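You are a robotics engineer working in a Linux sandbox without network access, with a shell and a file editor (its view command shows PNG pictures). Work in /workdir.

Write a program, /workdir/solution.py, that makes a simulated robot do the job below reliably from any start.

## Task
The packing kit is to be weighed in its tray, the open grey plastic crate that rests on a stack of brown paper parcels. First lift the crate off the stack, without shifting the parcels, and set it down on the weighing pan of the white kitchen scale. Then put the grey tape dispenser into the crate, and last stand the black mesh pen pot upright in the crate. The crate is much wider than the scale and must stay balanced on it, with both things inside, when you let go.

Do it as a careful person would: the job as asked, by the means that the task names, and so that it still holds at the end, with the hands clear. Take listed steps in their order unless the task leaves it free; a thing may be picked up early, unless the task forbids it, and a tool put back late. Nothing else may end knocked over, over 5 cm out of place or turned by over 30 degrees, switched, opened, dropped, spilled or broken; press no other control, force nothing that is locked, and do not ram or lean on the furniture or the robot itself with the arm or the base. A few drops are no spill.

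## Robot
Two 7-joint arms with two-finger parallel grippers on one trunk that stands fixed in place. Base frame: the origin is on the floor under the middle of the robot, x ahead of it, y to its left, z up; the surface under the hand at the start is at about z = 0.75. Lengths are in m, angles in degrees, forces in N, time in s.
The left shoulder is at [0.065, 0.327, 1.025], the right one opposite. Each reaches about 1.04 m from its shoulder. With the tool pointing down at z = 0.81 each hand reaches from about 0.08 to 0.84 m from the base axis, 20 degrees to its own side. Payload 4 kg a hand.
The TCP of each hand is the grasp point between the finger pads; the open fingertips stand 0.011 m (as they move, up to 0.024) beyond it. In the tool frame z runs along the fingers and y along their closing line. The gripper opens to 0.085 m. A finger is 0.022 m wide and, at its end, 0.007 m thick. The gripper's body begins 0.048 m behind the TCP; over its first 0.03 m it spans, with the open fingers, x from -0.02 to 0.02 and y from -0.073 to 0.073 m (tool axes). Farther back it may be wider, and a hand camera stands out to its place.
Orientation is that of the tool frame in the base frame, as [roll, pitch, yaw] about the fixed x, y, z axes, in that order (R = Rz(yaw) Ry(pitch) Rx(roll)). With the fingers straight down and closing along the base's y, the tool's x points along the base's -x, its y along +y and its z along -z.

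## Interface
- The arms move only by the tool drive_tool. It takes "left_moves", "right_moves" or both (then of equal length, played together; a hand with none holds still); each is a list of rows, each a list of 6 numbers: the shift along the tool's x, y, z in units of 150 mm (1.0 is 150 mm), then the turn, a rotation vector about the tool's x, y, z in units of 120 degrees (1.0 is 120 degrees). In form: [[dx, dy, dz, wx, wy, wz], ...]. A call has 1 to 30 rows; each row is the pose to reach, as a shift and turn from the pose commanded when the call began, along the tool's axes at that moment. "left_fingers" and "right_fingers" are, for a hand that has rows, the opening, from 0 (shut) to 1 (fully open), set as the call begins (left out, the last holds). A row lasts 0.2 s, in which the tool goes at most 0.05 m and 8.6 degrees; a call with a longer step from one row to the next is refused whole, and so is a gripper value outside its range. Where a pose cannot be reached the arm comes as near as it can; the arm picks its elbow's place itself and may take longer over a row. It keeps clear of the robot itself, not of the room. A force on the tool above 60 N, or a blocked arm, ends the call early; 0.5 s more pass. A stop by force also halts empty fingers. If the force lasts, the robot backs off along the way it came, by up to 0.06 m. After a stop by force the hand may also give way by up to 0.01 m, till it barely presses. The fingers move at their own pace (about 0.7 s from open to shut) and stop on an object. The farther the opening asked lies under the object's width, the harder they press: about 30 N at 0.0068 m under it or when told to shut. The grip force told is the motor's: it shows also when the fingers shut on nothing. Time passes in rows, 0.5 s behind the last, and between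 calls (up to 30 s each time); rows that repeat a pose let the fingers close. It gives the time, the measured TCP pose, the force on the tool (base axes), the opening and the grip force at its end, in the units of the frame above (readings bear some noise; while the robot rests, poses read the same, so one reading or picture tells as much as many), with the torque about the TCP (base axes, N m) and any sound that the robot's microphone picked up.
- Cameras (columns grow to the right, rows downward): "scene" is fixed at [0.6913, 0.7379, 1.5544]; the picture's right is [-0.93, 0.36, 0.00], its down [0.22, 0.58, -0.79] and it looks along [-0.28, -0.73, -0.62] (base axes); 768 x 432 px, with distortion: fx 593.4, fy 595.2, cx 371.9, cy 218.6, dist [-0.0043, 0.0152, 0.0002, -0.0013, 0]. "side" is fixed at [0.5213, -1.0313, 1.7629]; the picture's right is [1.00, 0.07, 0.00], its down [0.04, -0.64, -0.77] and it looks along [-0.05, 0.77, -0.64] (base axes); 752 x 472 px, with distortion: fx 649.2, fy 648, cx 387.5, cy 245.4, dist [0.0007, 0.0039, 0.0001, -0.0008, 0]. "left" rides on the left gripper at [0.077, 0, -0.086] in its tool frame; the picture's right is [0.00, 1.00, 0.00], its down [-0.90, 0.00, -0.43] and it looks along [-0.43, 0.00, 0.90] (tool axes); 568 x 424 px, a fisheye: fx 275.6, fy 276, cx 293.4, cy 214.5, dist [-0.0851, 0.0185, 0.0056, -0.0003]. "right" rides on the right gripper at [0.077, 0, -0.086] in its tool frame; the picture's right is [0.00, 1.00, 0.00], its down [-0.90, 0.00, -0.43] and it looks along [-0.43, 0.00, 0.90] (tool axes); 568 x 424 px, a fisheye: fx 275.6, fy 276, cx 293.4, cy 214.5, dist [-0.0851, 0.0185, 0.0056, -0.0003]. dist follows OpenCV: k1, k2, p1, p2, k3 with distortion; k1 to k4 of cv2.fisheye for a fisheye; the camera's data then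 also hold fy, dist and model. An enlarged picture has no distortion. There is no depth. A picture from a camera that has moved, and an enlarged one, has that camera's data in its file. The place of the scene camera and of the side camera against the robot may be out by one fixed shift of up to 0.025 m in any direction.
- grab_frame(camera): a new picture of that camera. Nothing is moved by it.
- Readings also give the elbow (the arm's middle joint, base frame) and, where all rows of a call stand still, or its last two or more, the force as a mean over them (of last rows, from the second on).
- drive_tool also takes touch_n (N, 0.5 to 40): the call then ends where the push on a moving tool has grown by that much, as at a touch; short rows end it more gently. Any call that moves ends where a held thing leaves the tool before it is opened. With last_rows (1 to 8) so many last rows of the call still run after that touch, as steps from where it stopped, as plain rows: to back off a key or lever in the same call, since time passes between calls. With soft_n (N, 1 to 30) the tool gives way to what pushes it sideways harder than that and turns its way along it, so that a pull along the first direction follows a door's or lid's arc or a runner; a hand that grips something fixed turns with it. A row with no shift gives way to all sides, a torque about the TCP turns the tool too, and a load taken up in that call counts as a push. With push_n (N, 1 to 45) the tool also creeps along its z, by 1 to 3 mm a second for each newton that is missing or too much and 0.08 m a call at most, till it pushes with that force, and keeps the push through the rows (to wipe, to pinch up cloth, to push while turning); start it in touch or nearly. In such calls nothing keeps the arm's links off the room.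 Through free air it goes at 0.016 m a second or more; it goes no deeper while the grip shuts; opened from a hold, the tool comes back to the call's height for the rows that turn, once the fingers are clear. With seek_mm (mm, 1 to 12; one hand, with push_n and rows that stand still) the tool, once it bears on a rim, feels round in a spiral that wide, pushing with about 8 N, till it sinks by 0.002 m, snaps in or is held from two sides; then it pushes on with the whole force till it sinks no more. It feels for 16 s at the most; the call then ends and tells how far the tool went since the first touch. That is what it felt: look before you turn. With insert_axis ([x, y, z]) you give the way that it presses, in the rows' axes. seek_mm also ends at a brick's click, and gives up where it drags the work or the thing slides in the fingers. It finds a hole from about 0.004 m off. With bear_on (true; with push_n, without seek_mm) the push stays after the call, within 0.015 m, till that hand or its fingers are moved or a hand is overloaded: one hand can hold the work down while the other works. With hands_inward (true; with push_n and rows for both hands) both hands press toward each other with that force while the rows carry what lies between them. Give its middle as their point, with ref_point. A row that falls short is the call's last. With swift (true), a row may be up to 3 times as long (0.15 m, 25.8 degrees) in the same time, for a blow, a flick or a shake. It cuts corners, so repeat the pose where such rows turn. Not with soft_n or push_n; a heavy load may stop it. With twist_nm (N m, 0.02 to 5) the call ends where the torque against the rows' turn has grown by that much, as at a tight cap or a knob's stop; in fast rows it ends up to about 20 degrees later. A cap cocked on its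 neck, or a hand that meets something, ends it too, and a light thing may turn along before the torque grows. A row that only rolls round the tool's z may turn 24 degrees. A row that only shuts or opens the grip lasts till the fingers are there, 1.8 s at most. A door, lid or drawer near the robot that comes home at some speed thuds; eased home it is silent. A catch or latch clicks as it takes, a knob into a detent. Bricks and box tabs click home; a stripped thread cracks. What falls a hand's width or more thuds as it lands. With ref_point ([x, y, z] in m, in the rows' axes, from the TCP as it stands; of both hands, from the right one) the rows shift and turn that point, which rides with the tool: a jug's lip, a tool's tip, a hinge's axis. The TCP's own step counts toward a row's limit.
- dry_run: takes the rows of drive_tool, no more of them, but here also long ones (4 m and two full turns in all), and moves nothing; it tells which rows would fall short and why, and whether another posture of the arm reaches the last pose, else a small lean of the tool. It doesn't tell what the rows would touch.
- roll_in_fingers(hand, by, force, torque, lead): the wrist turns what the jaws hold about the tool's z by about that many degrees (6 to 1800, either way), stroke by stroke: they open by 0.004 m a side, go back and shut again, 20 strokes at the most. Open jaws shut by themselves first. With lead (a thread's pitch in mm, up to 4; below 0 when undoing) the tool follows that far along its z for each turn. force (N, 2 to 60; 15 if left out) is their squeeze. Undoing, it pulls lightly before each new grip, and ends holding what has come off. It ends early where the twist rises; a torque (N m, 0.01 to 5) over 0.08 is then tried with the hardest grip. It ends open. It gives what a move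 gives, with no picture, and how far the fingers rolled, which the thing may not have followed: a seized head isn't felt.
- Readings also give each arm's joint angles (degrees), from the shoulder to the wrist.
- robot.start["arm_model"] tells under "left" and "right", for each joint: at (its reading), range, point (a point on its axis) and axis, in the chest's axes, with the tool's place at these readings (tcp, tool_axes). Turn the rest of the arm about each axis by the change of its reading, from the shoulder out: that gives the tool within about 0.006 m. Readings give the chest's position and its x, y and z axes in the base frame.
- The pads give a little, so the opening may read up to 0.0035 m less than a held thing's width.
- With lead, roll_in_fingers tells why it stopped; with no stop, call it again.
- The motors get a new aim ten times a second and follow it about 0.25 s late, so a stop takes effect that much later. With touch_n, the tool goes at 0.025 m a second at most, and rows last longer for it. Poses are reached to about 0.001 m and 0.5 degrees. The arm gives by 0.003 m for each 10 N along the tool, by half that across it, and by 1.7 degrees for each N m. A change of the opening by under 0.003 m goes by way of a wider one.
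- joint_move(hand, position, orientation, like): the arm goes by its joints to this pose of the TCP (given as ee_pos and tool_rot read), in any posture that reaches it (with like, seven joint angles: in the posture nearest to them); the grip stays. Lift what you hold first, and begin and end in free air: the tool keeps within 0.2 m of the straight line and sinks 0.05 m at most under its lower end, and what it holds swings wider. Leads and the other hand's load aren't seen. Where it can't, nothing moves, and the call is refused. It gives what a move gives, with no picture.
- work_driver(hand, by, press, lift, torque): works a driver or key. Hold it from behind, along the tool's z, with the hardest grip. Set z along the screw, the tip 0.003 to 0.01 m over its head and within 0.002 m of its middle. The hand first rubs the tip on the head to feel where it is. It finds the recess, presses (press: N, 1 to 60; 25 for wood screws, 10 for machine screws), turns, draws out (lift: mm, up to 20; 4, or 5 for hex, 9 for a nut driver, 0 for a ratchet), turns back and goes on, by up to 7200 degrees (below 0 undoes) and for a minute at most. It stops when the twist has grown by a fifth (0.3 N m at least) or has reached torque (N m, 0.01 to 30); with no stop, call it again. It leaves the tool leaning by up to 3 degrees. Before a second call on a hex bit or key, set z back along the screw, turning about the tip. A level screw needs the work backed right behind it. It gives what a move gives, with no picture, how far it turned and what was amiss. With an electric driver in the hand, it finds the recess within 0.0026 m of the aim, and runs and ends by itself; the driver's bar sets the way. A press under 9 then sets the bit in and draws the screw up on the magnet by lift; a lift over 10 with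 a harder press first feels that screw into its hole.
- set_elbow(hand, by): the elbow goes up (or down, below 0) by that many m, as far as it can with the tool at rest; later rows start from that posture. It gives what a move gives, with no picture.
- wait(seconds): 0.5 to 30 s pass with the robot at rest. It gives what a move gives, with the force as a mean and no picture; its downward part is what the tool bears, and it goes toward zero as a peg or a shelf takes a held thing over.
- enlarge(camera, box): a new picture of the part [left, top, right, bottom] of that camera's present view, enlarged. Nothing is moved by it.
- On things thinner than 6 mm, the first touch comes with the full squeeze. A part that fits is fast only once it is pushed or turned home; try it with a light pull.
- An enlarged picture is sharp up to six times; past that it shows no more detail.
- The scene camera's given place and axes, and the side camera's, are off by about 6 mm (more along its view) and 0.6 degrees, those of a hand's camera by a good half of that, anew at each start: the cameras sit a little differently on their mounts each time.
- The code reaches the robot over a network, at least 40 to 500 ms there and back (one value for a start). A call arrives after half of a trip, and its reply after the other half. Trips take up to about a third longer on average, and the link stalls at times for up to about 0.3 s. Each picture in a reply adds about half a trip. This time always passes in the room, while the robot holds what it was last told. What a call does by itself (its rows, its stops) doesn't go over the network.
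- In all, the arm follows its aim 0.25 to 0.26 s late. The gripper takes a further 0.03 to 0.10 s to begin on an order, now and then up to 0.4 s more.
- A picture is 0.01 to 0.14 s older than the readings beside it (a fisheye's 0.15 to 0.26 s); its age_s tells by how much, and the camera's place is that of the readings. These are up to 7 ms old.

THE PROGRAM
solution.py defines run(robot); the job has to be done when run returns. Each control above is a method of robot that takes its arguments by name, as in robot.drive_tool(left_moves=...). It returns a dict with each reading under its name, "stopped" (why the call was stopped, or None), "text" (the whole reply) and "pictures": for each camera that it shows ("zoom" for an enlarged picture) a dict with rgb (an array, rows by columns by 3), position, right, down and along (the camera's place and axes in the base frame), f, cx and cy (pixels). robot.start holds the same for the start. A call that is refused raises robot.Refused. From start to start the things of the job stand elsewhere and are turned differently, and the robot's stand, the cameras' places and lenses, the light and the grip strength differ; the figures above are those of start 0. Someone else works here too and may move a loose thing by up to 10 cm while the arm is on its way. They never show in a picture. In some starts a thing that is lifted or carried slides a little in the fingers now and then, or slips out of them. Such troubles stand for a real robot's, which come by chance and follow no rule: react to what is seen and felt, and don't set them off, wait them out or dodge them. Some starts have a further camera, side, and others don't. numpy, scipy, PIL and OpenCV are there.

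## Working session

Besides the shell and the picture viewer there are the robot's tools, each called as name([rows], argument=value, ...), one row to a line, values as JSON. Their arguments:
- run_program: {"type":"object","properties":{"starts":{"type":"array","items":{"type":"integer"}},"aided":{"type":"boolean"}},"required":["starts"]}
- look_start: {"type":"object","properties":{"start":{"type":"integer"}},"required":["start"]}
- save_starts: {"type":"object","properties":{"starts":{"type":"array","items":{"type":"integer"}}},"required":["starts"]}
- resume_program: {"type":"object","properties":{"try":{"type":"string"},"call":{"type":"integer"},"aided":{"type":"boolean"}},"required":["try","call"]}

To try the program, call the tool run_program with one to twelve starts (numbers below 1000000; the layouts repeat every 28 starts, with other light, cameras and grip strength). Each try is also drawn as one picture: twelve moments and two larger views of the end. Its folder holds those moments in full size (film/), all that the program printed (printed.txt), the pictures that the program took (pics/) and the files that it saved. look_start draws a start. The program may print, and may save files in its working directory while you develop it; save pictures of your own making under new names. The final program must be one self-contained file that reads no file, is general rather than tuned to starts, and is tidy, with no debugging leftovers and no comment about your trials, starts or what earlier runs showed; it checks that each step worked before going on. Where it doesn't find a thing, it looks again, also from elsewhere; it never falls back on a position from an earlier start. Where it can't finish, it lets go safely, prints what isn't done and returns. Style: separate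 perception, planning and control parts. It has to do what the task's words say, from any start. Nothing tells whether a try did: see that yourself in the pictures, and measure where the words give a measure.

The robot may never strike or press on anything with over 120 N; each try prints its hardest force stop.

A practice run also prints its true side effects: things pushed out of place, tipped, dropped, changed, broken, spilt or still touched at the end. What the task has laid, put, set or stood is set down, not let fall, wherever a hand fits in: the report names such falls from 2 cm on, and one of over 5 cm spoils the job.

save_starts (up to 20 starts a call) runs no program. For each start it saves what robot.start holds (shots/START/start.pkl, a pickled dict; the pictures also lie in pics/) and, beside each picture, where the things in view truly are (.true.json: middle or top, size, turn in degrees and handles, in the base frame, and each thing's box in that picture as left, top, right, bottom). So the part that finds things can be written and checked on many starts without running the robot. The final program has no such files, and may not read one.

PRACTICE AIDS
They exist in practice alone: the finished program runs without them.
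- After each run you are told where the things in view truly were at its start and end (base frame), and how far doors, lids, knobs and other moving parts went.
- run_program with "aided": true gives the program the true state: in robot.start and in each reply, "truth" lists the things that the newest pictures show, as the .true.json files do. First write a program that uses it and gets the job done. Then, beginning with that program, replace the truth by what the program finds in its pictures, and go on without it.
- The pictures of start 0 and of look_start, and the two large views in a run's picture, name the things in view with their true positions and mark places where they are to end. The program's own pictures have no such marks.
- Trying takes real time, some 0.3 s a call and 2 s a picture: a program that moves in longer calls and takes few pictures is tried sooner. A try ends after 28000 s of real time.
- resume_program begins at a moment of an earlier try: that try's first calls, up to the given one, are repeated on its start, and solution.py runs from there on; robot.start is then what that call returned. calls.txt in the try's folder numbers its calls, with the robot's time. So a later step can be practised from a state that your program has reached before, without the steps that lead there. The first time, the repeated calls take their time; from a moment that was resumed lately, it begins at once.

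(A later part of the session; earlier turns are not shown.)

```bash
cd /workdir; ls runs/033_start118; cat runs/033_start118/printed.txt | tail -30; cat runs/033_start118/calls.txt; tail -30 runs/033_start118/log.txt
```

```text
calls.txt
film
film.png
log.txt
pics
printed.txt
record.pkl
solution.py
1 17.1 s joint_move
2 21.4 s dry_run
3 25.9 s drive_tool
4 26.4 s grab_frame
5 27.3 s dry_run
6 32.0 s drive_tool
7 32.3 s grab_frame
8 61.5 s dry_run
9 67.0 s drive_tool
10 67.6 s dry_run
11 71.0 s drive_tool
[  0    0.0]    TRUE delivery crate [0.41, 0.3, 0.92] -90.0 0
[  0    0.0]    TRUE kitchen scale pan [0.458, -0.1, 0.768] -90.0 None
[  0    0.0]    TRUE tape dispenser [0.397, -0.419, 0.786] -42.0 0
[  0    0.0]    TRUE pen pot [0.622, 0.171, 0.799] -18.0 0
[  0    0.0] survey 
[  0    0.0]  change_posture left
[  1   17.1]  find crate
[  1   17.1]   spot crate -> True 2.4s
[  1   17.1]  find scale
[  1   17.1]   spot scale -> True 1.3s
[  1   17.1]  look_at right
[  3   25.9]   look right
[  4   25.9]  look_at left
[  6   32.0]   look left
[  7   32.0]  find stack
[  7   32.0]   spot stack -> True 
[  7   32.0]  calibrate 
[  7   32.0]  MOUNTS {'left': ([3.2, 3.3, -2.4], [-0.03, -0.01, 0.21]), 'right': ([2.4, 3.6, 7.2], [0.29, -0.44, -0.23])}
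[  7   32.0]  right_way_round  -> (0.4106,0.3011,0.8600 y-0.3 t0.0) 
[  7   32.0]  find fan
[  7   32.0]   spot fan -> True 1.6s
[  7   32.0]  find dispenser
[  7   32.0]   spot dispenser -> True 16.2s
[  7   32.0]  find pot
[  7   32.0]   spot pot -> False 6.1s
[  7   32.0]   look_at 
[  7   32.0]    rest right
```

```bash
cd /workdir/dev; cat hook.py; cat p1_common.py
```

```text
# ---- development only ----
import pickle as _pickle, time as _time, traceback as _tb
_state = {'n': 0, 't': 0.0, 'depth': 0, 'truth': {}}
def _log(*a):
    with open('log.txt', 'a') as f: print(f"[{_state['n']:3d} {_state['t']:6.1f}]" + ' ' * _state['depth'], *a, file=f)
def _fmt(x):
    if isinstance(x, np.ndarray) and x.shape == (4, 4): return f"({x[0,3]:.4f},{x[1,3]:.4f},{x[2,3]:.4f} y{yaw_of(x):.1f} t{tilt_of(x):.1f})"
    if isinstance(x, Sighting): return f"<{x.kind} {_fmt(x.frame)} {x.score:.2f}/{x.seen:.2f}>"
    if isinstance(x, View): return f"<view {x.hand} {getattr(x,'call','')}>"
    if isinstance(x, (float, np.floating)): return f"{x:.4f}"
    if isinstance(x, (str, bool, int, np.bool_)) or x is None: return str(x)
    if isinstance(x, Arm): return x.hand
    if isinstance(x, Hold): return x.kind + ('-girth' if x is BY_THE_GIRTH else '')
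    return '.'
def _trace(owner, name):
    f = getattr(owner, name) if owner else globals()[name]
    def g(*a, **k):
        args = ' '.join(s for s in map(_fmt, a) if s != '.')
        quiet = name in ('track', 'recognise', 'can_follow', 'plan_berth', 'is_in_the_way', 'spot', 'confirm', 'weigh', 'is_still_there', 'right_way_round')
        if not quiet: _log(name, args)
        if name == 'calibrate': _state['cal'] = 1
        _state['depth'] += 1; t = _time.process_time()
        try: r = f(*a, **k)
        except Exception as e:
            _state['depth'] -= 1; _log(name, args if quiet else '', 'RAISED', repr(e)); raise
        _state['depth'] -= 1; t = _time.process_time() - t
        if quiet and not (name == 'can_follow' and r) and not (name == 'track' and _state.get('cal')): _log(name, args, '->', _fmt(r), f"{t:.1f}s" if t > 1 else '')
        if name in ('survey', 'inspect'): _log('THINGS', {k: _fmt(v) for k, v in a[0].things.items()})
        if name == 'calibrate': _state['cal'] = 0; _log('MOUNTS', {h: (np.round(m[:3,3]*1000,1).tolist(), np.round(Rotation.from_matrix(m[:3,:3]).as_rotvec(degrees=True),2).tolist()) for h, m in a[0].mounts.items()})
        if name == 'look': r.call = _state['n']
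        return r
    if owner: setattr(owner, name, g)
    else: globals()[name] = g
for _c, _ns in ((Job, 'find survey inspect look_into_crate move_crate carry_crate set_aside pack transfer withdraw'), (Scene, 'spot confirm'), (Pilot, 'rest look_at'),
                (Porter, 'take grip retake_crate bring_crate bring_thing lower set_down let_go'), (Body, 'change_posture weigh')):
    for _n in _ns.split(): _trace(_c, _n)
for _n in 'track recognise plan_berth is_in_the_way is_still_there right_way_round'.split(): _trace(None, _n)
_trace(Body, 'can_follow'); _trace(Eyes, 'calibrate'); _trace(Eyes, 'look')
class _Recorder:
    def __init__(s, robot):
        s._r = robot; s.Refused = robot.Refused; s.start = robot.start; s._f = open('record.pkl', 'wb'); s._put('start', {}, robot.start)
    def _put(s, name, args, rep):
        if isinstance(rep, dict):
            _state['t'] = rep.get('time_s', _state['t'])
            if rep.get('stopped') or 'heard' in rep['text']: _log('!', (rep.get('stopped') or '')[:90], [l for l in rep['text'].splitlines() if 'heard' in l])
            if name == 'dry_run' and 'fall short' in rep['text']: _log('!', rep['text'][:300].replace('\n', ' '))
            for t in rep.get('truth') or []:
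                if t['name'] in ('delivery crate', 'tape dispenser', 'pen pot', 'kitchen scale pan'):
                    v = (t.get('centre') or t.get('top'), t.get('yaw'), t.get('tilt'))
                    if _state['truth'].get(t['name']) != v and name in ('start', 'grab_frame'): _log('   TRUE', t['name'], *v); _state['truth'][t['name']] = v
            if rep.get('pictures'):
                rep = dict(rep); rep['pictures'] = {k: dict(v, rgb=cv2.imencode('.png', v['rgb'])[1]) for k, v in rep['pictures'].items() if name in ('grab_frame', 'enlarge') or (name == 'start' and k in HANDS)}
        _pickle.dump((name, args, rep), s._f); s._f.flush()
    def __getattr__(s, name):
        def call(**a):
            _state['n'] += 1
            try: rep = getattr(s._r, name)(**a)
            except s.Refused as e:
                s._put(name, a, 'REFUSED ' + str(e)); _log('! REFUSED', e); raise
            s._put(name, a, rep); return rep
        return call
_run = run
def run(robot):
    try: _run(_Recorder(robot))
    except Exception:
        _log(_tb.format_exc()); print(_tb.format_exc()[-700:])
"""Weigh the packing kit: crate onto the scale, then dispenser and pen pot into the crate.

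Parts: dimensions and geometry, perception, planning, control, and the job itself.
A pose is a 4 x 4 matrix in the base frame. A thing's own frame has its origin in the
middle of its underside, z up.
"""
from collections import Counter, deque
from contextlib import suppress
from dataclasses import dataclass, replace
from functools import lru_cache
from itertools import islice, product

import cv2
import numpy as np
from scipy.optimize import minimize
from scipy.spatial.transform import Rotation

# ======================================================================================
# Dimensions (m) and geometry
# ======================================================================================

HANDS = ("left", "right")
OTHER = {"left": "right", "right": "left"}
LOOSE = ("dispenser", "pot")
TABLE_Z = 0.75
FULL_OPENING = 0.085
CAMERA_PLACE = np.array([0.077, 0.0, -0.086])   # in the tool frame

CRATE_SIZE = np.array([0.30, 0.36, 0.12])    # the handles are in the walls at +y and -y
CRATE_WALL = 0.010
CRATE_FLOOR = 0.012
HOLES_OFFSET = -0.003                        # of the grid of holes in its floor, along x
STACK_SIZE = np.array([0.28, 0.40, 0.11])
SCALE_SIZE = np.array([0.22, 0.17, 0.018])   # the display and the button are at -x
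PAN_MIDDLE = np.array([0.018, 0.0, 0.018])
PAN_SIZE = np.array([0.14, 0.146])
BUTTON_MIDDLE = np.array([-0.086, -0.055, 0.021])
BUTTON_RADIUS = 0.009
DISPENSER_SIZE = np.array([0.15, 0.058, 0.072])   # the roll is at +x
POT_RADIUS = 0.04
POT_HEIGHT = 0.098
POT_BAND = 0.0085                            # of plain metal, round its mouth and its foot
FAN_FOOT_RADIUS = 0.106
LEVEL_WITHIN = 4.0                           # degrees

X, Y, Z = np.eye(3)


class Setback(Exception):
    """Something went otherwise than planned, so the job has to look again."""


def pose(position=(0.0, 0.0, 0.0), rotation=None):
    result = np.eye(4)
    result[:3, 3] = position
    if rotation is not None:
        result[:3, :3] = rotation
    return result


def turn(axis, degrees):
    """The pose that turns about an axis through the origin."""
    return pose(rotation=Rotation.from_rotvec(np.radians(degrees) * np.asarray(axis)).as_matrix())


def level_pose(x, y, z, yaw=0.0):
    return pose((x, y, z)) @ turn(Z, yaw)


def shifted(frame, offset):
    return pose(offset) @ frame


def over(frame, height):
    return shifted(frame, (height - frame[2, 3]) * Z)


def nudged(frame, change):
    """The frame shifted and turned about its own origin by a 6-vector in base axes (m, rad)."""
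    return pose(frame[:3, 3] + change[:3], Rotation.from_rotvec(change[3:]).as_matrix() @ frame[:3, :3])


def place(frame, points):
    """Points given in a frame (or in each of a stack of frames), in the base frame."""
    turned = np.asarray(points, float) @ np.swapaxes(frame[..., :3, :3], -1, -2)
    return turned + (frame[:3, 3] if frame.ndim == 2 else frame[..., None, :3, 3])


def local(frame, points):
    return (np.asarray(points, float) - frame[:3, 3]) @ frame[:3, :3]


def yaw_of(frame):
    return np.degrees(np.arctan2(frame[1, 0], frame[0, 0]))


def tilt_of(frame):
    return np.degrees(np.arccos(np.clip(frame[2, 2], -1.0, 1.0)))


def distance(a, b):
    return float(np.linalg.norm(a[:3, 3] - b[:3, 3]))


def angle_between(a, b):
    return float(np.degrees(Rotation.from_matrix(a[:3, :3].T @ b[:3, :3]).magnitude()))


def wrap(degrees):
    return (degrees + 180.0) % 360.0 - 180.0


def unit(vectors):
    vectors = np.asarray(vectors, float)
    return vectors / (np.linalg.norm(vectors, axis=-1, keepdims=True) + 1e-12)


@dataclass
class Solid:
    """A box, or a cylinder along its own z, given by its middle's pose and its half sizes."""
    frame: np.ndarray
    half: np.ndarray
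    round: bool = False

    def gap(self, points):
        """The signed distance of points from the surface."""
        inner = np.abs(local(self.frame, points))
        if self.round:
            beyond = np.stack([np.hypot(inner[..., 0], inner[..., 1]) - self.half[0],
                               inner[..., 2] - self.half[2]], axis=-1)
        else:
            beyond = inner - self.half
        return np.linalg.norm(np.maximum(beyond, 0.0), axis=-1) + np.minimum(beyond.max(axis=-1), 0.0)

    def hides(self, points, eye):
        """Whether the bounding box lies between the eye and each point."""
        start = local(self.frame, eye)
        ray = local(self.frame, points) - start
        ray = np.where(np.abs(ray) < 1e-9, 1e-9, ray)
        first, second = (-self.half - start) / ray, (self.half - start) / ray
        enter, leave = np.minimum(first, second).max(axis=-1), np.maximum(first, second).min(axis=-1)
        return (enter < leave) & (leave > 0.0) & (enter < 1.0 - 0.004 / np.linalg.norm(ray, axis=-1))


def block(frame, size, offset=(0.0, 0.0, 0.0), round=False):
    """A solid whose underside's middle lies at an offset in the frame."""
    half = np.asarray(size, float) / 2
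    return Solid(frame @ pose(np.asarray(offset) + half[2] * Z), half, round)


TABLE = block(pose((0.0, 0.0, TABLE_Z - 1.0)), (4.0, 4.0, 1.0))
CLUTTER = block(pose((0.0, 0.0, TABLE_Z)), (4.0, 4.0, 0.10))    # where small unknown things may stand


def solids_of(kind, frame):
    """The room that a thing takes up."""
    if kind == "crate":
        depth, length, height = CRATE_SIZE
        return ([block(frame, (depth, length, CRATE_FLOOR))]
                + [block(frame, (CRATE_WALL, length, height), side * (depth - CRATE_WALL) / 2 * X) for side in (-1, 1)]
                + [block(frame, (depth, CRATE_WALL, height), side * (length - CRATE_WALL) / 2 * Y) for side in (-1, 1)])
    if kind == "pot":
        return [block(frame, (2 * POT_RADIUS, 2 * POT_RADIUS, POT_HEIGHT), round=True)]
    if kind == "fan":
        head = frame @ pose((0.0, 0.0, 0.265)) @ turn(Y, 90)
        return [block(frame, (2 * FAN_FOOT_RADIUS, 2 * FAN_FOOT_RADIUS, 0.02), round=True),
                block(frame, (0.16, 0.07, 0.06)),
                block(frame, (0.07, 0.07, 0.25), round=True),
                block(head, (0.27, 0.27, 0.10), -0.08 * Z, round=True),
                block(head, (0.12, 0.12, 0.12), round=True)]
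    return [block(frame, {"stack": STACK_SIZE, "scale": SCALE_SIZE, "dispenser": DISPENSER_SIZE}[kind])]


def obstacles(things, without=()):
    return [solid for kind, frame in things.items() if kind not in without for solid in solids_of(kind, frame)]


def outline_of(kind):
    """Points round a thing in its own frame, as balls (x, y, z, radius) of no size."""
    if kind == "pot":
        angles = np.radians(np.arange(0, 360, 22.5))
        ring, heights = POT_RADIUS * np.stack([np.cos(angles), np.sin(angles)], axis=1), (0.0, POT_HEIGHT)
    else:
        size, count = (CRATE_SIZE, 40) if kind == "crate" else (DISPENSER_SIZE, 6)
        corners = np.array([(1, 1), (-1, 1), (-1, -1), (1, -1)]) * size[:2] / 2
        ring = np.linspace(corners, np.roll(corners, -1, axis=0), count, endpoint=False).reshape(-1, 2)
        heights = (0.0, size[2])
    return np.array([(x, y, z, 0.0) for x, y in ring for z in heights])


OUTLINES = {kind: outline_of(kind) for kind in ("crate", *LOOSE)}


def middles_of(kind, frames):
    return place(frames, OUTLINES[kind][:, :3]).mean(axis=-2)


def is_lying(frame):
    return tilt_of(frame) > 45.0


def is_upright(frame):
    return tilt_of(frame) < 10.0


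def rolled(degrees):
    """The dispenser rolled about its length, touching the plane z = 0."""
    height = np.abs([np.sin(np.radians(degrees)), np.cos(np.radians(degrees))]) @ DISPENSER_SIZE[1:] / 2
    return pose(height * Z) @ turn(X, degrees) @ pose(-DISPENSER_SIZE * Z / 2)


def postures(kind):
    """The ways in which a thing can rest on the plane z = 0: upright first, then on its sides."""
    if kind == "pot":
        return [np.eye(4), pose((-POT_HEIGHT / 2, 0.0, POT_RADIUS)) @ turn(Y, 90)]
    if kind == "dispenser":
        return [rolled(degrees) for degrees in (0, 90, -90)]
    return [np.eye(4)]


def displacement(kind, before, after):
    """How far the farthest part of a thing has gone; the pot's turning about its own axis doesn't count."""
    points = [(0.0, 0.0, 0.0), POT_HEIGHT * Z] if kind == "pot" else [(0.07, 0.0, 0.0), (-0.07, 0.0, 0.05)]
    return float(np.linalg.norm(place(before, points) - place(after, points), axis=1).max())


def hand_solid(tool):
    """The room that a whole hand takes up."""
    return block(tool, (0.2, 0.2, 0.4), (0.01, 0.0, -0.375), round=True)


def hand_balls(opening):
    """Balls (x, y, z, radius) in the tool frame that cover a hand, its camera and its wrist."""
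    tip = 0.024 - 0.013 * (opening / FULL_OPENING) ** 2
    balls = [(0.080, 0.0, -0.095, 0.026), (0.050, 0.0, -0.125, 0.025), (0.060, 0.0, -0.185, 0.035),
             (-0.045, 0.0, -0.140, 0.025), (0.0, 0.0, -0.080, 0.030)]
    balls += [(0.0, 0.0, z, 0.047) for z in (-0.12, -0.17, -0.22, -0.27, -0.32)]
    for side in (-1, 1):
        pad = side * (opening / 2 + 0.004)
        balls += [(x, pad, tip - back, 0.004) for x in (-0.007, 0.007) for back in (0.004, 0.019, 0.034)]
        balls += [(0.0, pad + side * 0.008, tip - 0.040, 0.012),
                  (0.0, side * (0.020 + 0.38 * opening), tip - 0.062, 0.019),
                  (0.0, side * (0.042 + 0.12 * opening), -0.075, 0.021)]
    return np.array(balls)
```

```bash
cd /workdir/dev; sed -n 1,420p p2_vision.py
```

```text
# ======================================================================================
# Perception: pictures, shape models, search and fit
# ======================================================================================

# Pictures are read as log brightness, yellowness and redness. Which grows toward an edge's inner side:
BRIGHTER, DARKER, YELLOWER, EITHER = (1.0, 0.0, 0.0), (-1.0, 0.0, 0.0), (0.0, 2.0, 0.0), (0.0, 0.0, 0.0)
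NO_FACE = np.zeros(3)

# What a piece of a shape serves for. One of its coat is no edge: it lies where the thing is plain grey.
SEARCH, FIT, BOTH, COAT = 1, 2, 3, 4

# How far a fit may shift (m) and turn (rad) a thing on a known surface, any other thing, and a camera.
RESTING = np.array([0.01, 0.01, 0.0, 0.0, 0.0, 0.1])
ANYHOW = np.array([0.01, 0.01, 0.005, 0.05, 0.05, 0.1])
MOUNT_ERROR = np.array([0.004, 0.004, 0.004, 0.005, 0.005, 0.005])

CRATE_FALLS_WITHIN = 0.08   # m from where it was held


class View:
    """One picture with its camera's model."""

    def __init__(self, hand, picture, tool, opening):
        self.hand, self.picture, self.tool = hand, picture, tool
        axes = Rotation.from_matrix(np.array([picture["right"], picture["down"], picture["along"]]).T)
        self.stated = pose(picture["position"], axes.as_matrix())
        self.frame, self.doubt = self.stated, MOUNT_ERROR
        self.height, self.width = picture["rgb"].shape[:2]
        self.usable = self._usable_pixels(opening)
        red, green, blue = np.moveaxis(np.log(picture["rgb"].astype(np.float32) + 15.0), 2, 0)
        colours = np.dstack([(red + green + blue) / 3, (red + green) / 2 - blue, red - green])
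        self.sharp = cv2.GaussianBlur(colours, (0, 0), 0.7)
        self.soft = cv2.GaussianBlur(colours, (0, 0), 1.1)
        self.closeups = []

    def _usable_pixels(self, opening):
        """All but the black corners of a fisheye and the hand's own parts."""
        mask = np.ones((self.height, self.width), np.uint8)
        dark = (cv2.blur(self.picture["rgb"].max(axis=2), (5, 5)) < 8).astype(np.uint8)
        labels = cv2.connectedComponents(dark)[1]
        corners = [label for label in labels[[0, 0, -1, -1], [0, -1, 0, -1]] if label]
        mask[np.isin(labels, corners)] = 0
        balls = hand_balls(opening)
        corners = np.array([(x, y, z) for x in (-1, 1) for y in (-1, 1) for z in (-1, 1)]) * 0.8
        for side in (-1, 1):
            chain = balls[side * balls[:, 1] > 0]
            for group in (chain[:7], chain[6:8], chain[7:]):
                points = (group[:, None, :3] + group[:, None, 3:] * corners).reshape(-1, 3)
                outline = cv2.convexHull(self.project(place(self.tool, points)).astype(np.int32))
                cv2.fillConvexPoly(mask, outline, 0)
        palm = self.project(place(self.tool, [(0.0, 0.0, -0.045)]))[0]
        mask[int(palm[1]):] = 0
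        return cv2.erode(mask, np.ones((15, 15), np.uint8))

    @property
    def eye(self):
        return self.frame[:3, 3]

    def project(self, points, frame=None):
        """Pixel coordinates of points; far outside the picture for those that the lens can't see."""
        picture = self.picture
        inner = local(self.frame if frame is None else frame, points)
        x, y, z = inner[..., 0], inner[..., 1], inner[..., 2]
        radius = np.hypot(x, y) + 1e-9
        angle = np.minimum(np.arctan2(radius, z), 1.6)
        gain = angle * np.polyval([*picture["dist"][::-1], 1.0], angle ** 2) / radius
        return np.stack([picture["f"] * gain * x + picture["cx"], picture["fy"] * gain * y + picture["cy"]], axis=-1)

    def shows(self, pixels):
        columns, rows = np.moveaxis(np.round(pixels).astype(int), -1, 0)
        inside = (columns > 1) & (columns < self.width - 2) & (rows > 1) & (rows < self.height - 2)
        return inside & (self.usable[rows * inside, columns * inside] > 0)

    def sees(self, points, screens):
        """Which points are in the picture and behind none of the screens."""
        visible = self.shows(self.project(points))
        for screen in screens:
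            visible &= ~screen.hides(points, self.eye)
        return visible

    @staticmethod
    def read(image, pixels):
        return cv2.remap(image, pixels.astype(np.float32), None, cv2.INTER_LINEAR, borderMode=cv2.BORDER_REPLICATE)

    def from_above(self, xs, ys, z):
        """The picture laid on the level plane at height z (rows along x), and where it is known."""
        grid = np.dstack(np.broadcast_arrays(xs[:, None], ys[None, :], z))
        pixels = self.project(grid)
        return self.read(self.soft, pixels), self.shows(pixels)

    def mesh_at(self, grid, screens):
        """How much the view looks like mesh at a grid of points, from -1 to 1; zero where that isn't known."""
        mesh = np.zeros(grid.shape[:2], np.float32)
        untinted = np.clip((0.45 - self.read(self.soft, self.project(grid))[..., 1]) / 0.08, -1.0, 1.0)
        for closeup in sorted(self.closeups, key=lambda closeup: closeup.focal_length):
            values = np.minimum(closeup.mesh_at(local(self.frame, grid)), untinted)
            mesh = np.where(np.isnan(values), mesh, values)
        return mesh * self.sees(grid, screens)


class Closeup:
    """An enlarged part of a view, read for the fine criss-cross of the pot's mesh."""

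    BOXES = [[left, top, left + 125, top + 125] for left in (106, 231, 356) for top in (0, 125, 250)]
    PIXEL = 0.0005      # m of a lying pot that a pixel is made to cover

    def __init__(self, view, picture):
        focal_length, centre = picture["f"], np.array([picture["cx"], picture["cy"]])
        sight = view.frame[:3, :3] @ (*(np.array(picture["rgb"].shape[1::-1]) / 2 - centre) / focal_length, 1.0)
        depth = (view.eye[2] - TABLE_Z - POT_RADIUS) / max(-sight[2], 0.2)
        shrink = np.clip(depth / focal_length / self.PIXEL, 0.2, 1.0)
        self.focal_length, self.centre = shrink * focal_length, shrink * (centre + 0.5) - 0.5
        grey = cv2.resize(picture["rgb"].mean(axis=2, dtype=np.float32), None, fx=shrink, fy=shrink,
                          interpolation=cv2.INTER_AREA)
        crossings = cv2.cornerMinEigenVal(cv2.GaussianBlur(np.log(grey + 15.0), (0, 0), 0.9), 5)
        grain = cv2.medianBlur(np.clip(1250.0 * np.sqrt(np.abs(crossings)), 1, 255).astype(np.uint8), 13)
        self.mesh = np.clip(np.log(grain / np.float32(30.0)) / 0.5, -1.0, 1.0)

    def mesh_at(self, grid):
        """The same as for a view, for points in the camera's frame; not a number outside the picture."""
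        pixels = self.focal_length * grid[..., :2] / np.maximum(grid[..., 2:], 1e-3) + self.centre
        return cv2.remap(self.mesh, pixels.astype(np.float32), None, cv2.INTER_LINEAR, borderValue=np.nan)


class Shape:
    """Short pieces of a thing's edges in its own frame.

    Each has a direction, the way to the edge's inner side, the colour step expected there, and
    may be an edge only while one face looks toward the camera and another one looks away.
    A rounded edge is given by the axis and the radius of its bulge.
    """

    def __init__(self, span, yaw_step, reach, bar, least, foreign=(0.0, 0.0, 0.0)):
        self.span, self.yaw_step = span, yaw_step        # the degrees of yaw to search, and the step
        self.reach = reach                               # m to probe beside an edge
        self.bar, self.least = bar, least                # the score and the share seen that count as found
        self.foreign = np.float32(foreign)               # how much a step in each channel speaks against it
        self.pieces = []

    def line(self, start, end, inward, colour, spacing, facing=NO_FACE, averted=NO_FACE, bulge=0.0, use=BOTH):
        start, end = np.asarray(start, float), np.asarray(end, float)
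        count = max(1, round(np.linalg.norm(end - start) / spacing))
        for share in (np.arange(count) + 0.5) / count:
            self.pieces.append(np.concatenate([start + share * (end - start), unit(end - start), unit(inward),
                                               facing, averted, colour, [bulge, use]]))

    def chain(self, corners, inward, colour, spacing, **details):
        for start, end in zip(corners, corners[1:]):
            self.line(start, end, inward, colour, spacing, **details)

    def loop(self, corners, colour, spacing, **details):
        """The closed level outline through the corners, which run counter-clockwise."""
        for start, end in zip(corners, np.roll(corners, -1, axis=0)):
            self.line(start, end, np.cross(Z, end - start), colour, spacing, **details)

    def circle(self, middle, radius, colour, count, **details):
        angles = np.arange(count) * 2 * np.pi / count
        rim = radius / np.cos(np.pi / count) * np.stack([np.cos(angles), np.sin(angles), 0 * angles], axis=1)
        self.loop(np.asarray(middle) + rim, colour, np.inf, **details)

    def finish(self):
        table = np.array(self.pieces)
        self.axes, self.along, self.inward, self.facing, self.averted = np.split(table[:, :15], 5, axis=1)
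        self.colour, self.bulge = table[:, 15:18], table[:, 18:19]
        self.searched, self.fitted, self.coat = (table[:, 19].astype(int) & use > 0 for use in (SEARCH, FIT, COAT))
        self.points = self.axes - self.bulge * self.inward
        return self

    def silhouette(self, eye):
        """Where the pieces are for an eye at this point of the own frame, and the ways to their inner sides."""
        across = np.cross(self.along, eye - self.axes)
        inward = unit(across) * np.sign(np.sum(across * self.inward, axis=1, keepdims=True))
        nearness = np.minimum(self.bulge ** 2 / np.sum(across ** 2, axis=1, keepdims=True), 0.5)
        return self.axes - self.bulge / np.sqrt(1.0 - nearness) * inward, inward

    def exposed(self, eye):
        """Which pieces are edges for an eye at this point of the own frame."""
        to_eye = eye - self.points
        return (np.sum(self.facing * to_eye, axis=1) >= 0) & (np.sum(self.averted * to_eye, axis=1) <= 0)

    def visible(self, view, frame, screens):
        """Which pieces the view shows with the thing at this pose."""
        return view.sees(place(frame, self.points), screens) & self.exposed(local(frame, view.eye))

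    def coat_fits(self, view, frame, screens):
        """How well, from 0 to 1, the view shows the coat's colour with the thing at this pose."""
        points = self.points[self.coat & self.visible(view, frame, screens)]
        if not len(points):
            return float(not self.coat.any())
        colours = view.read(view.sharp, view.project(place(frame, points))[None])[0]
        return min(1.25 * np.mean(np.hypot(*colours[:, 1:].T) < 0.25), 1.0)


def rounded_rectangle(size, radius, z):
    corners = []
    for quarter, (sx, sy) in enumerate([(1, 1), (-1, 1), (-1, -1), (1, -1)]):
        for angle in np.radians(90 * quarter + np.array([0, 30, 60, 90])):
            corners.append((sx * (size[0] / 2 - radius) + radius * np.cos(angle),
                            sy * (size[1] / 2 - radius) + radius * np.sin(angle), z))
    return np.array(corners)


def crate_shape():
    shape = Shape(span=180, yaw_step=4, reach=0.006, bar=0.62, least=0.25)
    for row in range(-2, 3):
        for column in range(-3, 4):
            middle = np.array([0.048 * row + HOLES_OFFSET, 0.0429 * column, CRATE_FLOOR])
            for side in (X, Y, -X, -Y):
                edge, half = middle + 0.0124 * side, 0.008 * np.cross(Z, side)
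                shape.line(edge - half, edge + half, -side, EITHER, np.inf, averted=-side - 0.2 * Z,
                           use=FIT if (row + column) % 2 else BOTH)
    for side, across in ((X, Y), (-X, Y), (Y, X), (-Y, X)):
        half = across * (CRATE_SIZE / 2 - 0.02)
        rim, foot = side * CRATE_SIZE / 2 + CRATE_SIZE[2] * Z, side * (CRATE_SIZE / 2 - 0.001) + 0.003 * Z
        shape.line(rim - half, rim + half, -side - Z, EITHER, 0.012, averted=side)
        shape.line(foot - half, foot + half, Z - side, EITHER, 0.012, facing=side, use=FIT)
    return shape.finish()


def stack_shape():
    shape = Shape(span=12, yaw_step=3, reach=0.006, bar=0.62, least=0.06)
    for side, across in ((X, Y), (-X, Y), (Y, X), (-Y, X)):
        edge, half, up = side * STACK_SIZE / 2, across * (STACK_SIZE / 2 - 0.002), STACK_SIZE[2] * Z
        shape.line(edge - half, edge + half, unit(Z - side), YELLOWER, 0.01, facing=side - 0.15 * Z)
        shape.line(edge - half + up, edge + half + up, -side, YELLOWER, 0.01, averted=side)
        for end in (-1, 1):
            corner = edge + end * across * STACK_SIZE / 2
            shape.line(corner, corner + up, -end * across, YELLOWER, 0.008, facing=side, averted=end * across,
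                       use=FIT)
    return shape.finish()


def scale_shape():
    shape = Shape(span=360, yaw_step=4, reach=0.005, bar=0.7, least=0.45)
    shape.loop(rounded_rectangle(SCALE_SIZE + 0.001, 0.02, SCALE_SIZE[2] - 0.002), BRIGHTER, 0.012)
    shape.circle(BUTTON_MIDDLE - 0.001 * Z, BUTTON_RADIUS, DARKER, 12)
    return shape.finish()


def dispenser_shape():
    """Mainly the yellowish tape, from the cutter over the roll; then the dark spool and the grey body."""
    shape = Shape(span=360, yaw_step=8, reach=0.004, bar=0.66, least=0.3, foreign=(0.0, 0.0, 3.0))
    cutter, hub, radius = np.array([-0.066, 0.0, 0.061]), np.array([0.023, 0.0, 0.042]), 0.0345
    roll = [hub + radius * np.array([np.cos(angle), 0.0, np.sin(angle)]) for angle in np.radians([100, 80, 60, 40, 20])]
    profile = np.array([(-0.068, 0.0, 0.056), (-0.058, 0.0, 0.047), (-0.045, 0.0, 0.032), (-0.030, 0.0, 0.030),
                        (0.0, 0.0, 0.036), (0.030, 0.0, 0.050), (0.050, 0.0, 0.042), (0.066, 0.0, 0.031)])
    for side in (Y, -Y):
        band, beside_roll = 0.010 * side, 0.4 * cutter + 0.6 * roll[0]
        shape.line(cutter + band, beside_roll + band, -side, YELLOWER, 0.006)
        shape.line(beside_roll + band, roll[0] + band, -side, YELLOWER, 0.006, averted=side - 0.2 * Z)
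        for start, end in zip(roll, roll[1:]):
            shape.line(start + band, end + band, -side, YELLOWER, 0.006, facing=unit(start + end - 2 * hub),
                       averted=side - 0.1 * Z)
        shape.chain(profile + 0.026 * side, -side - Z, EITHER, 0.012, averted=side - 0.1 * Z, bulge=0.003, use=FIT)
        spool_end = np.array([0.025, 0.0, 0.050]) + 0.023 * side
        shape.line(spool_end - 0.011 * X, spool_end + 0.011 * X, -side, DARKER, 0.004, facing=0.5 * Z - side,
                   averted=-side - 0.5 * Z)
        foot = 0.028 * side + 0.003 * Z
        shape.line(foot - 0.065 * X, foot + 0.065 * X, Z - side, EITHER, 0.015, facing=side - 0.1 * Z, use=FIT)
    shape.line(cutter - 0.008 * Y, cutter + 0.008 * Y, X, YELLOWER, 0.003)
    shape.line(hub - 0.008 * Y, hub + 0.008 * Y, -X - 0.3 * Z, YELLOWER, 0.003, bulge=radius)
    return shape.finish()


def lying_dispenser_shape():
    """On either side: the roll where it stands out, the tape, and the outline of the upper cheek."""
    shape = Shape(span=360, yaw_step=8, reach=0.004, bar=0.62, least=0.2, foreign=(0.0, 0.0, 2.0))
    hub = np.array([0.0275, 0.0, 0.0375])
    cheek = np.array([(-73, 0, 0), (-73, 0, 53), (-59, 0, 54), (-50, 0, 39), (-38, 0, 31), (-5, 0, 35), (28, 0, 50),
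                      (40, 0, 49), (70, 0, 31), (74, 0, 18), (74, 0, 0), (-73, 0, 0)]) / 1000.0
    for side in (Y, -Y):
        shape.line((-0.050, 0.010 * side[1], 0.058), (0.0, 0.010 * side[1], 0.068), -side, YELLOWER, 0.008, use=FIT)
        for start, end in zip(cheek, cheek[1:]):
            shape.line(start + 0.028 * side, end + 0.028 * side, np.cross(Y, end - start), EITHER, 0.015, facing=side)
        for z in (0.008, 0.022):
            shape.line((-0.06, 0.029 * side[1], z), (0.06, 0.029 * side[1], z), Z, EITHER, 0.012, facing=side, use=COAT)
        for angle in np.radians(np.arange(25, 166, 7)):
            out = np.array([np.cos(angle), 0.0, np.sin(angle)])
            half, rim, core = 0.002 * np.cross(Y, out), hub + 0.034 * out, hub + 0.019 * out + 0.010 * side
            for edge, faces in ((rim + 0.010 * side, {"facing": side, "averted": out - 0.01 * side}),
                                (rim - 0.010 * side, {"facing": out - 0.01 * side, "averted": -side})):
                shape.line(edge - half, edge + half, -out, YELLOWER, np.inf, **faces)
            if 90 < np.degrees(angle) < 140:
                shape.line(core - half, core + half, out, YELLOWER, np.inf, facing=side + 2.0 * Z)
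    return shape.finish()


def pot_shape():
    """The edges of the dark bands round its mouth and its foot."""
    shape = Shape(span=0, yaw_step=8, reach=0.003, bar=0.62, least=0.2)
    for angle in np.radians(np.arange(0, 360, 10)):
        out = np.array([np.cos(angle), np.sin(angle), 0.0])
        half = 0.002 * np.cross(Z, out)
        for radius, z, inward, face in ((0.0403, 0.097, -out - Z, -out), (0.0408, 0.091, Z - out, out),
                                        (0.0380, 0.095, out - Z, out), (0.0383, 0.090, out + Z, -out),
                                        (0.0400, 0.000, Z - out, out), (0.0400, 0.009, -out - Z, -out)):
            edge = radius * out + z * Z
            shape.line(edge - half, edge + half, inward, DARKER, np.inf, facing=face, use=FIT)
    shape.circle((0.0, 0.0, POT_HEIGHT - 0.004), POT_RADIUS + 0.0026, DARKER, 32, use=SEARCH)
    shape.circle((0.0, 0.0, POT_HEIGHT - 0.004), POT_RADIUS - 0.0045, BRIGHTER, 24, use=SEARCH)
    shape.circle((0.0, 0.0, 0.006), POT_RADIUS + 0.0023, DARKER, 28, use=SEARCH)
    return shape.finish()


def fan_shape():
    """The front of its white foot, and the dial on that."""
    shape = Shape(span=360, yaw_step=10, reach=0.005, bar=0.68, least=0.45, foreign=(0.0, 0.5, 0.5))
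    rim = [(FAN_FOOT_RADIUS * np.cos(angle), FAN_FOOT_RADIUS * np.sin(angle), 0.011)
           for angle in np.radians(np.arange(75, 286, 7.5))]
    for start, end in zip(rim, rim[1:]):
        shape.line(start, end, np.cross(Z, np.subtract(end, start)), BRIGHTER, np.inf)
    shape.circle((-0.059, 0.0, 0.044), 0.015, DARKER, 12)
    return shape.finish()


class MeshModel:
    """The pot's mesh and black parts against one patch in some views. A lying pot is known by these.

    A state is x and y of the pot's middle, the height of its support, and the yaw and the tilt of its axis.
    """

    bar, least = 0.5, 0.6
    SPREAD = np.array([0.01, 0.01, 0.004, 15.0, 12.0])

    def __init__(self, views, middle, screens):
        ticks, parts = np.linspace(-0.085, 0.085, 44), []
        for view in views:
            sight = middle - view.eye
            across = unit(np.cross(sight, view.frame[:3, 1]))
            grid = middle + ticks[:, None, None] * across + ticks[:, None] * unit(np.cross(sight, across))
            brightness, *hues = np.moveaxis(view.read(view.sharp, view.project(grid)), 2, 0)
            darkest = np.percentile(brightness[8:-8, 8:-8], 5)
            black = np.minimum((darkest + 0.6 - brightness) / 0.25, (0.22 - np.hypot(*hues)) / 0.08).clip(-1.0, 1.0)
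            parts.append(np.dstack([np.broadcast_to(view.eye, grid.shape), grid - view.eye,
                                    view.mesh_at(grid, screens), black]))
        table = np.reshape(parts, (-1, 8))
        self.eyes, self.rays, self.mesh, self.known = table[:, :3], table[:, 3:6], table[:, 6], table[:, 6] != 0
        self.middle, self.black = middle, table[:, 7] * self.known

    @staticmethod
    def pose_of(state):
        x, y, z, yaw, tilt = state
        z += np.abs([np.sin(np.radians(tilt)), np.cos(np.radians(tilt))]) @ (POT_RADIUS, POT_HEIGHT / 2)
        return level_pose(x, y, z, yaw) @ turn(Y, tilt) @ pose(-POT_HEIGHT / 2 * Z)

    def _crossings(self, frame):
        """How deep each ray cuts the pot's endless tube, and at what heights it goes in and out."""
        (x, y, z), rays = local(frame, self.eyes).T, (self.rays @ frame[:3, :3]).T
        dx, dy, dz = rays / (np.hypot(*rays[:2]) + 1e-9)
        depth = POT_RADIUS - np.abs(dx * y - dy * x)
        chord = np.sqrt(np.maximum(depth * (2 * POT_RADIUS - depth), 0.0))
        return depth, np.array([z + dz * (way * chord - dx * x - dy * y) for way in (-1, 1)])

    def judge(self, frame):
        """The sighting of the pot at this pose."""
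        def inside(*margins):
            return np.clip(0.5 + np.min(margins, axis=0) / 0.004, 0.0, 1.0)

        depth, heights = self._crossings(frame)
        within = np.minimum(heights.max(axis=0), POT_HEIGHT - heights.min(axis=0))
        wall = np.where(heights[0] > POT_HEIGHT, heights[1], heights[0])
        meshed = inside(depth, wall - POT_BAND, POT_HEIGHT - POT_BAND - wall)
        plain = inside(depth + 0.01, within + 0.003) - meshed
        foot, lip = POT_BAND - heights, POT_BAND / 2 - np.abs(heights - POT_HEIGHT + POT_BAND / 2)
        solid = inside(depth, within, np.maximum(foot, lip).max(axis=0))
        # Against the black foot the mesh may not show.
        faint = np.where(foot[1] > 0.0, np.maximum(self.mesh, 0.5 * self.black), self.mesh)
        score = sum(weight * (part @ signs) / (part @ self.known + 10.0) for weight, part, signs
                    in ((0.4, meshed, faint), (0.35, plain, -self.mesh), (0.25, solid, self.black)))
        return Sighting("pot", frame, score, meshed @ self.known / max(meshed.sum(), 0.15 * meshed.size), None)

    def fit(self, state):
        def misfit(change):
            unusual = 0.01 * change[2] ** 2 + 0.025 * np.tanh(2.0 * abs(change[4]))
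            return unusual - self.judge(self.pose_of(state + change * self.SPREAD)).score

        options = {"initial_simplex": np.eye(6, 5, -1), "xatol": 0.05, "fatol": 0.001}
        change = minimize(misfit, np.zeros(5), method="Nelder-Mead", bounds=[(-3.0, 3.0)] * 5, options=options).x
        return self.judge(self.pose_of(state + change * self.SPREAD))

    def sightings(self, support, count):
        """Fits from so many of the likeliest ways to stand or lie on a support, the best first."""
        def promise(state):
            return self.judge(self.pose_of(state)).score

        def likeliest(yaw, tilt, along, across):
            middles = place(level_pose(*self.middle, yaw), list(product(along, across, [0.0])))
            return max((np.array([x, y, support, yaw, tilt]) for x, y, _ in middles), key=promise)

        ticks = np.linspace(-0.04, 0.04, 5)
        states = [likeliest(0.0, 0.0, ticks, ticks)] + [likeliest(yaw, 90.0, ticks[1:-1], [0.0])
                                                        for yaw in range(0, 360, 30)]
        return sorted(map(self.fit, sorted(states, key=promise)[-count:]), key=lambda sighting: -sighting.score)


SHAPES = {"crate": crate_shape(), "stack": stack_shape(), "scale": scale_shape(),
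          "dispenser": dispenser_shape(), "pot": pot_shape(), "fan": fan_shape()}
LYING_SHAPES = {"dispenser": lying_dispenser_shape(), "pot": MeshModel}


def shape_of(kind, frame):
    return LYING_SHAPES[kind] if kind in LOOSE and is_lying(frame) else SHAPES[kind]


class Ballot:
    """A picture seen from above round a point, on which a shape's edge pieces vote for its place."""

    RISE = 0.005    # from one level plane to the next

    def __init__(self, view, shape, middle, radius, screens):
        self.view, self.shape, self.screens = view, shape, screens
        self.middle = np.array([middle[0], middle[1], 0.0])
        self.narrow = radius < 0.3 * np.linalg.norm(view.eye - middle)
        self.step = 0.75 * shape.reach
        self.cells = int(radius / self.step)
        self.margin = int((np.linalg.norm(shape.points, axis=1).max() + 0.02) / self.step)
        self.layer, self.votes = lru_cache(40)(self._layer), lru_cache(400)(self._votes)

    def _layer(self, level):
        ticks = np.arange(-self.cells - self.margin, self.cells + self.margin + 1) * self.step
```

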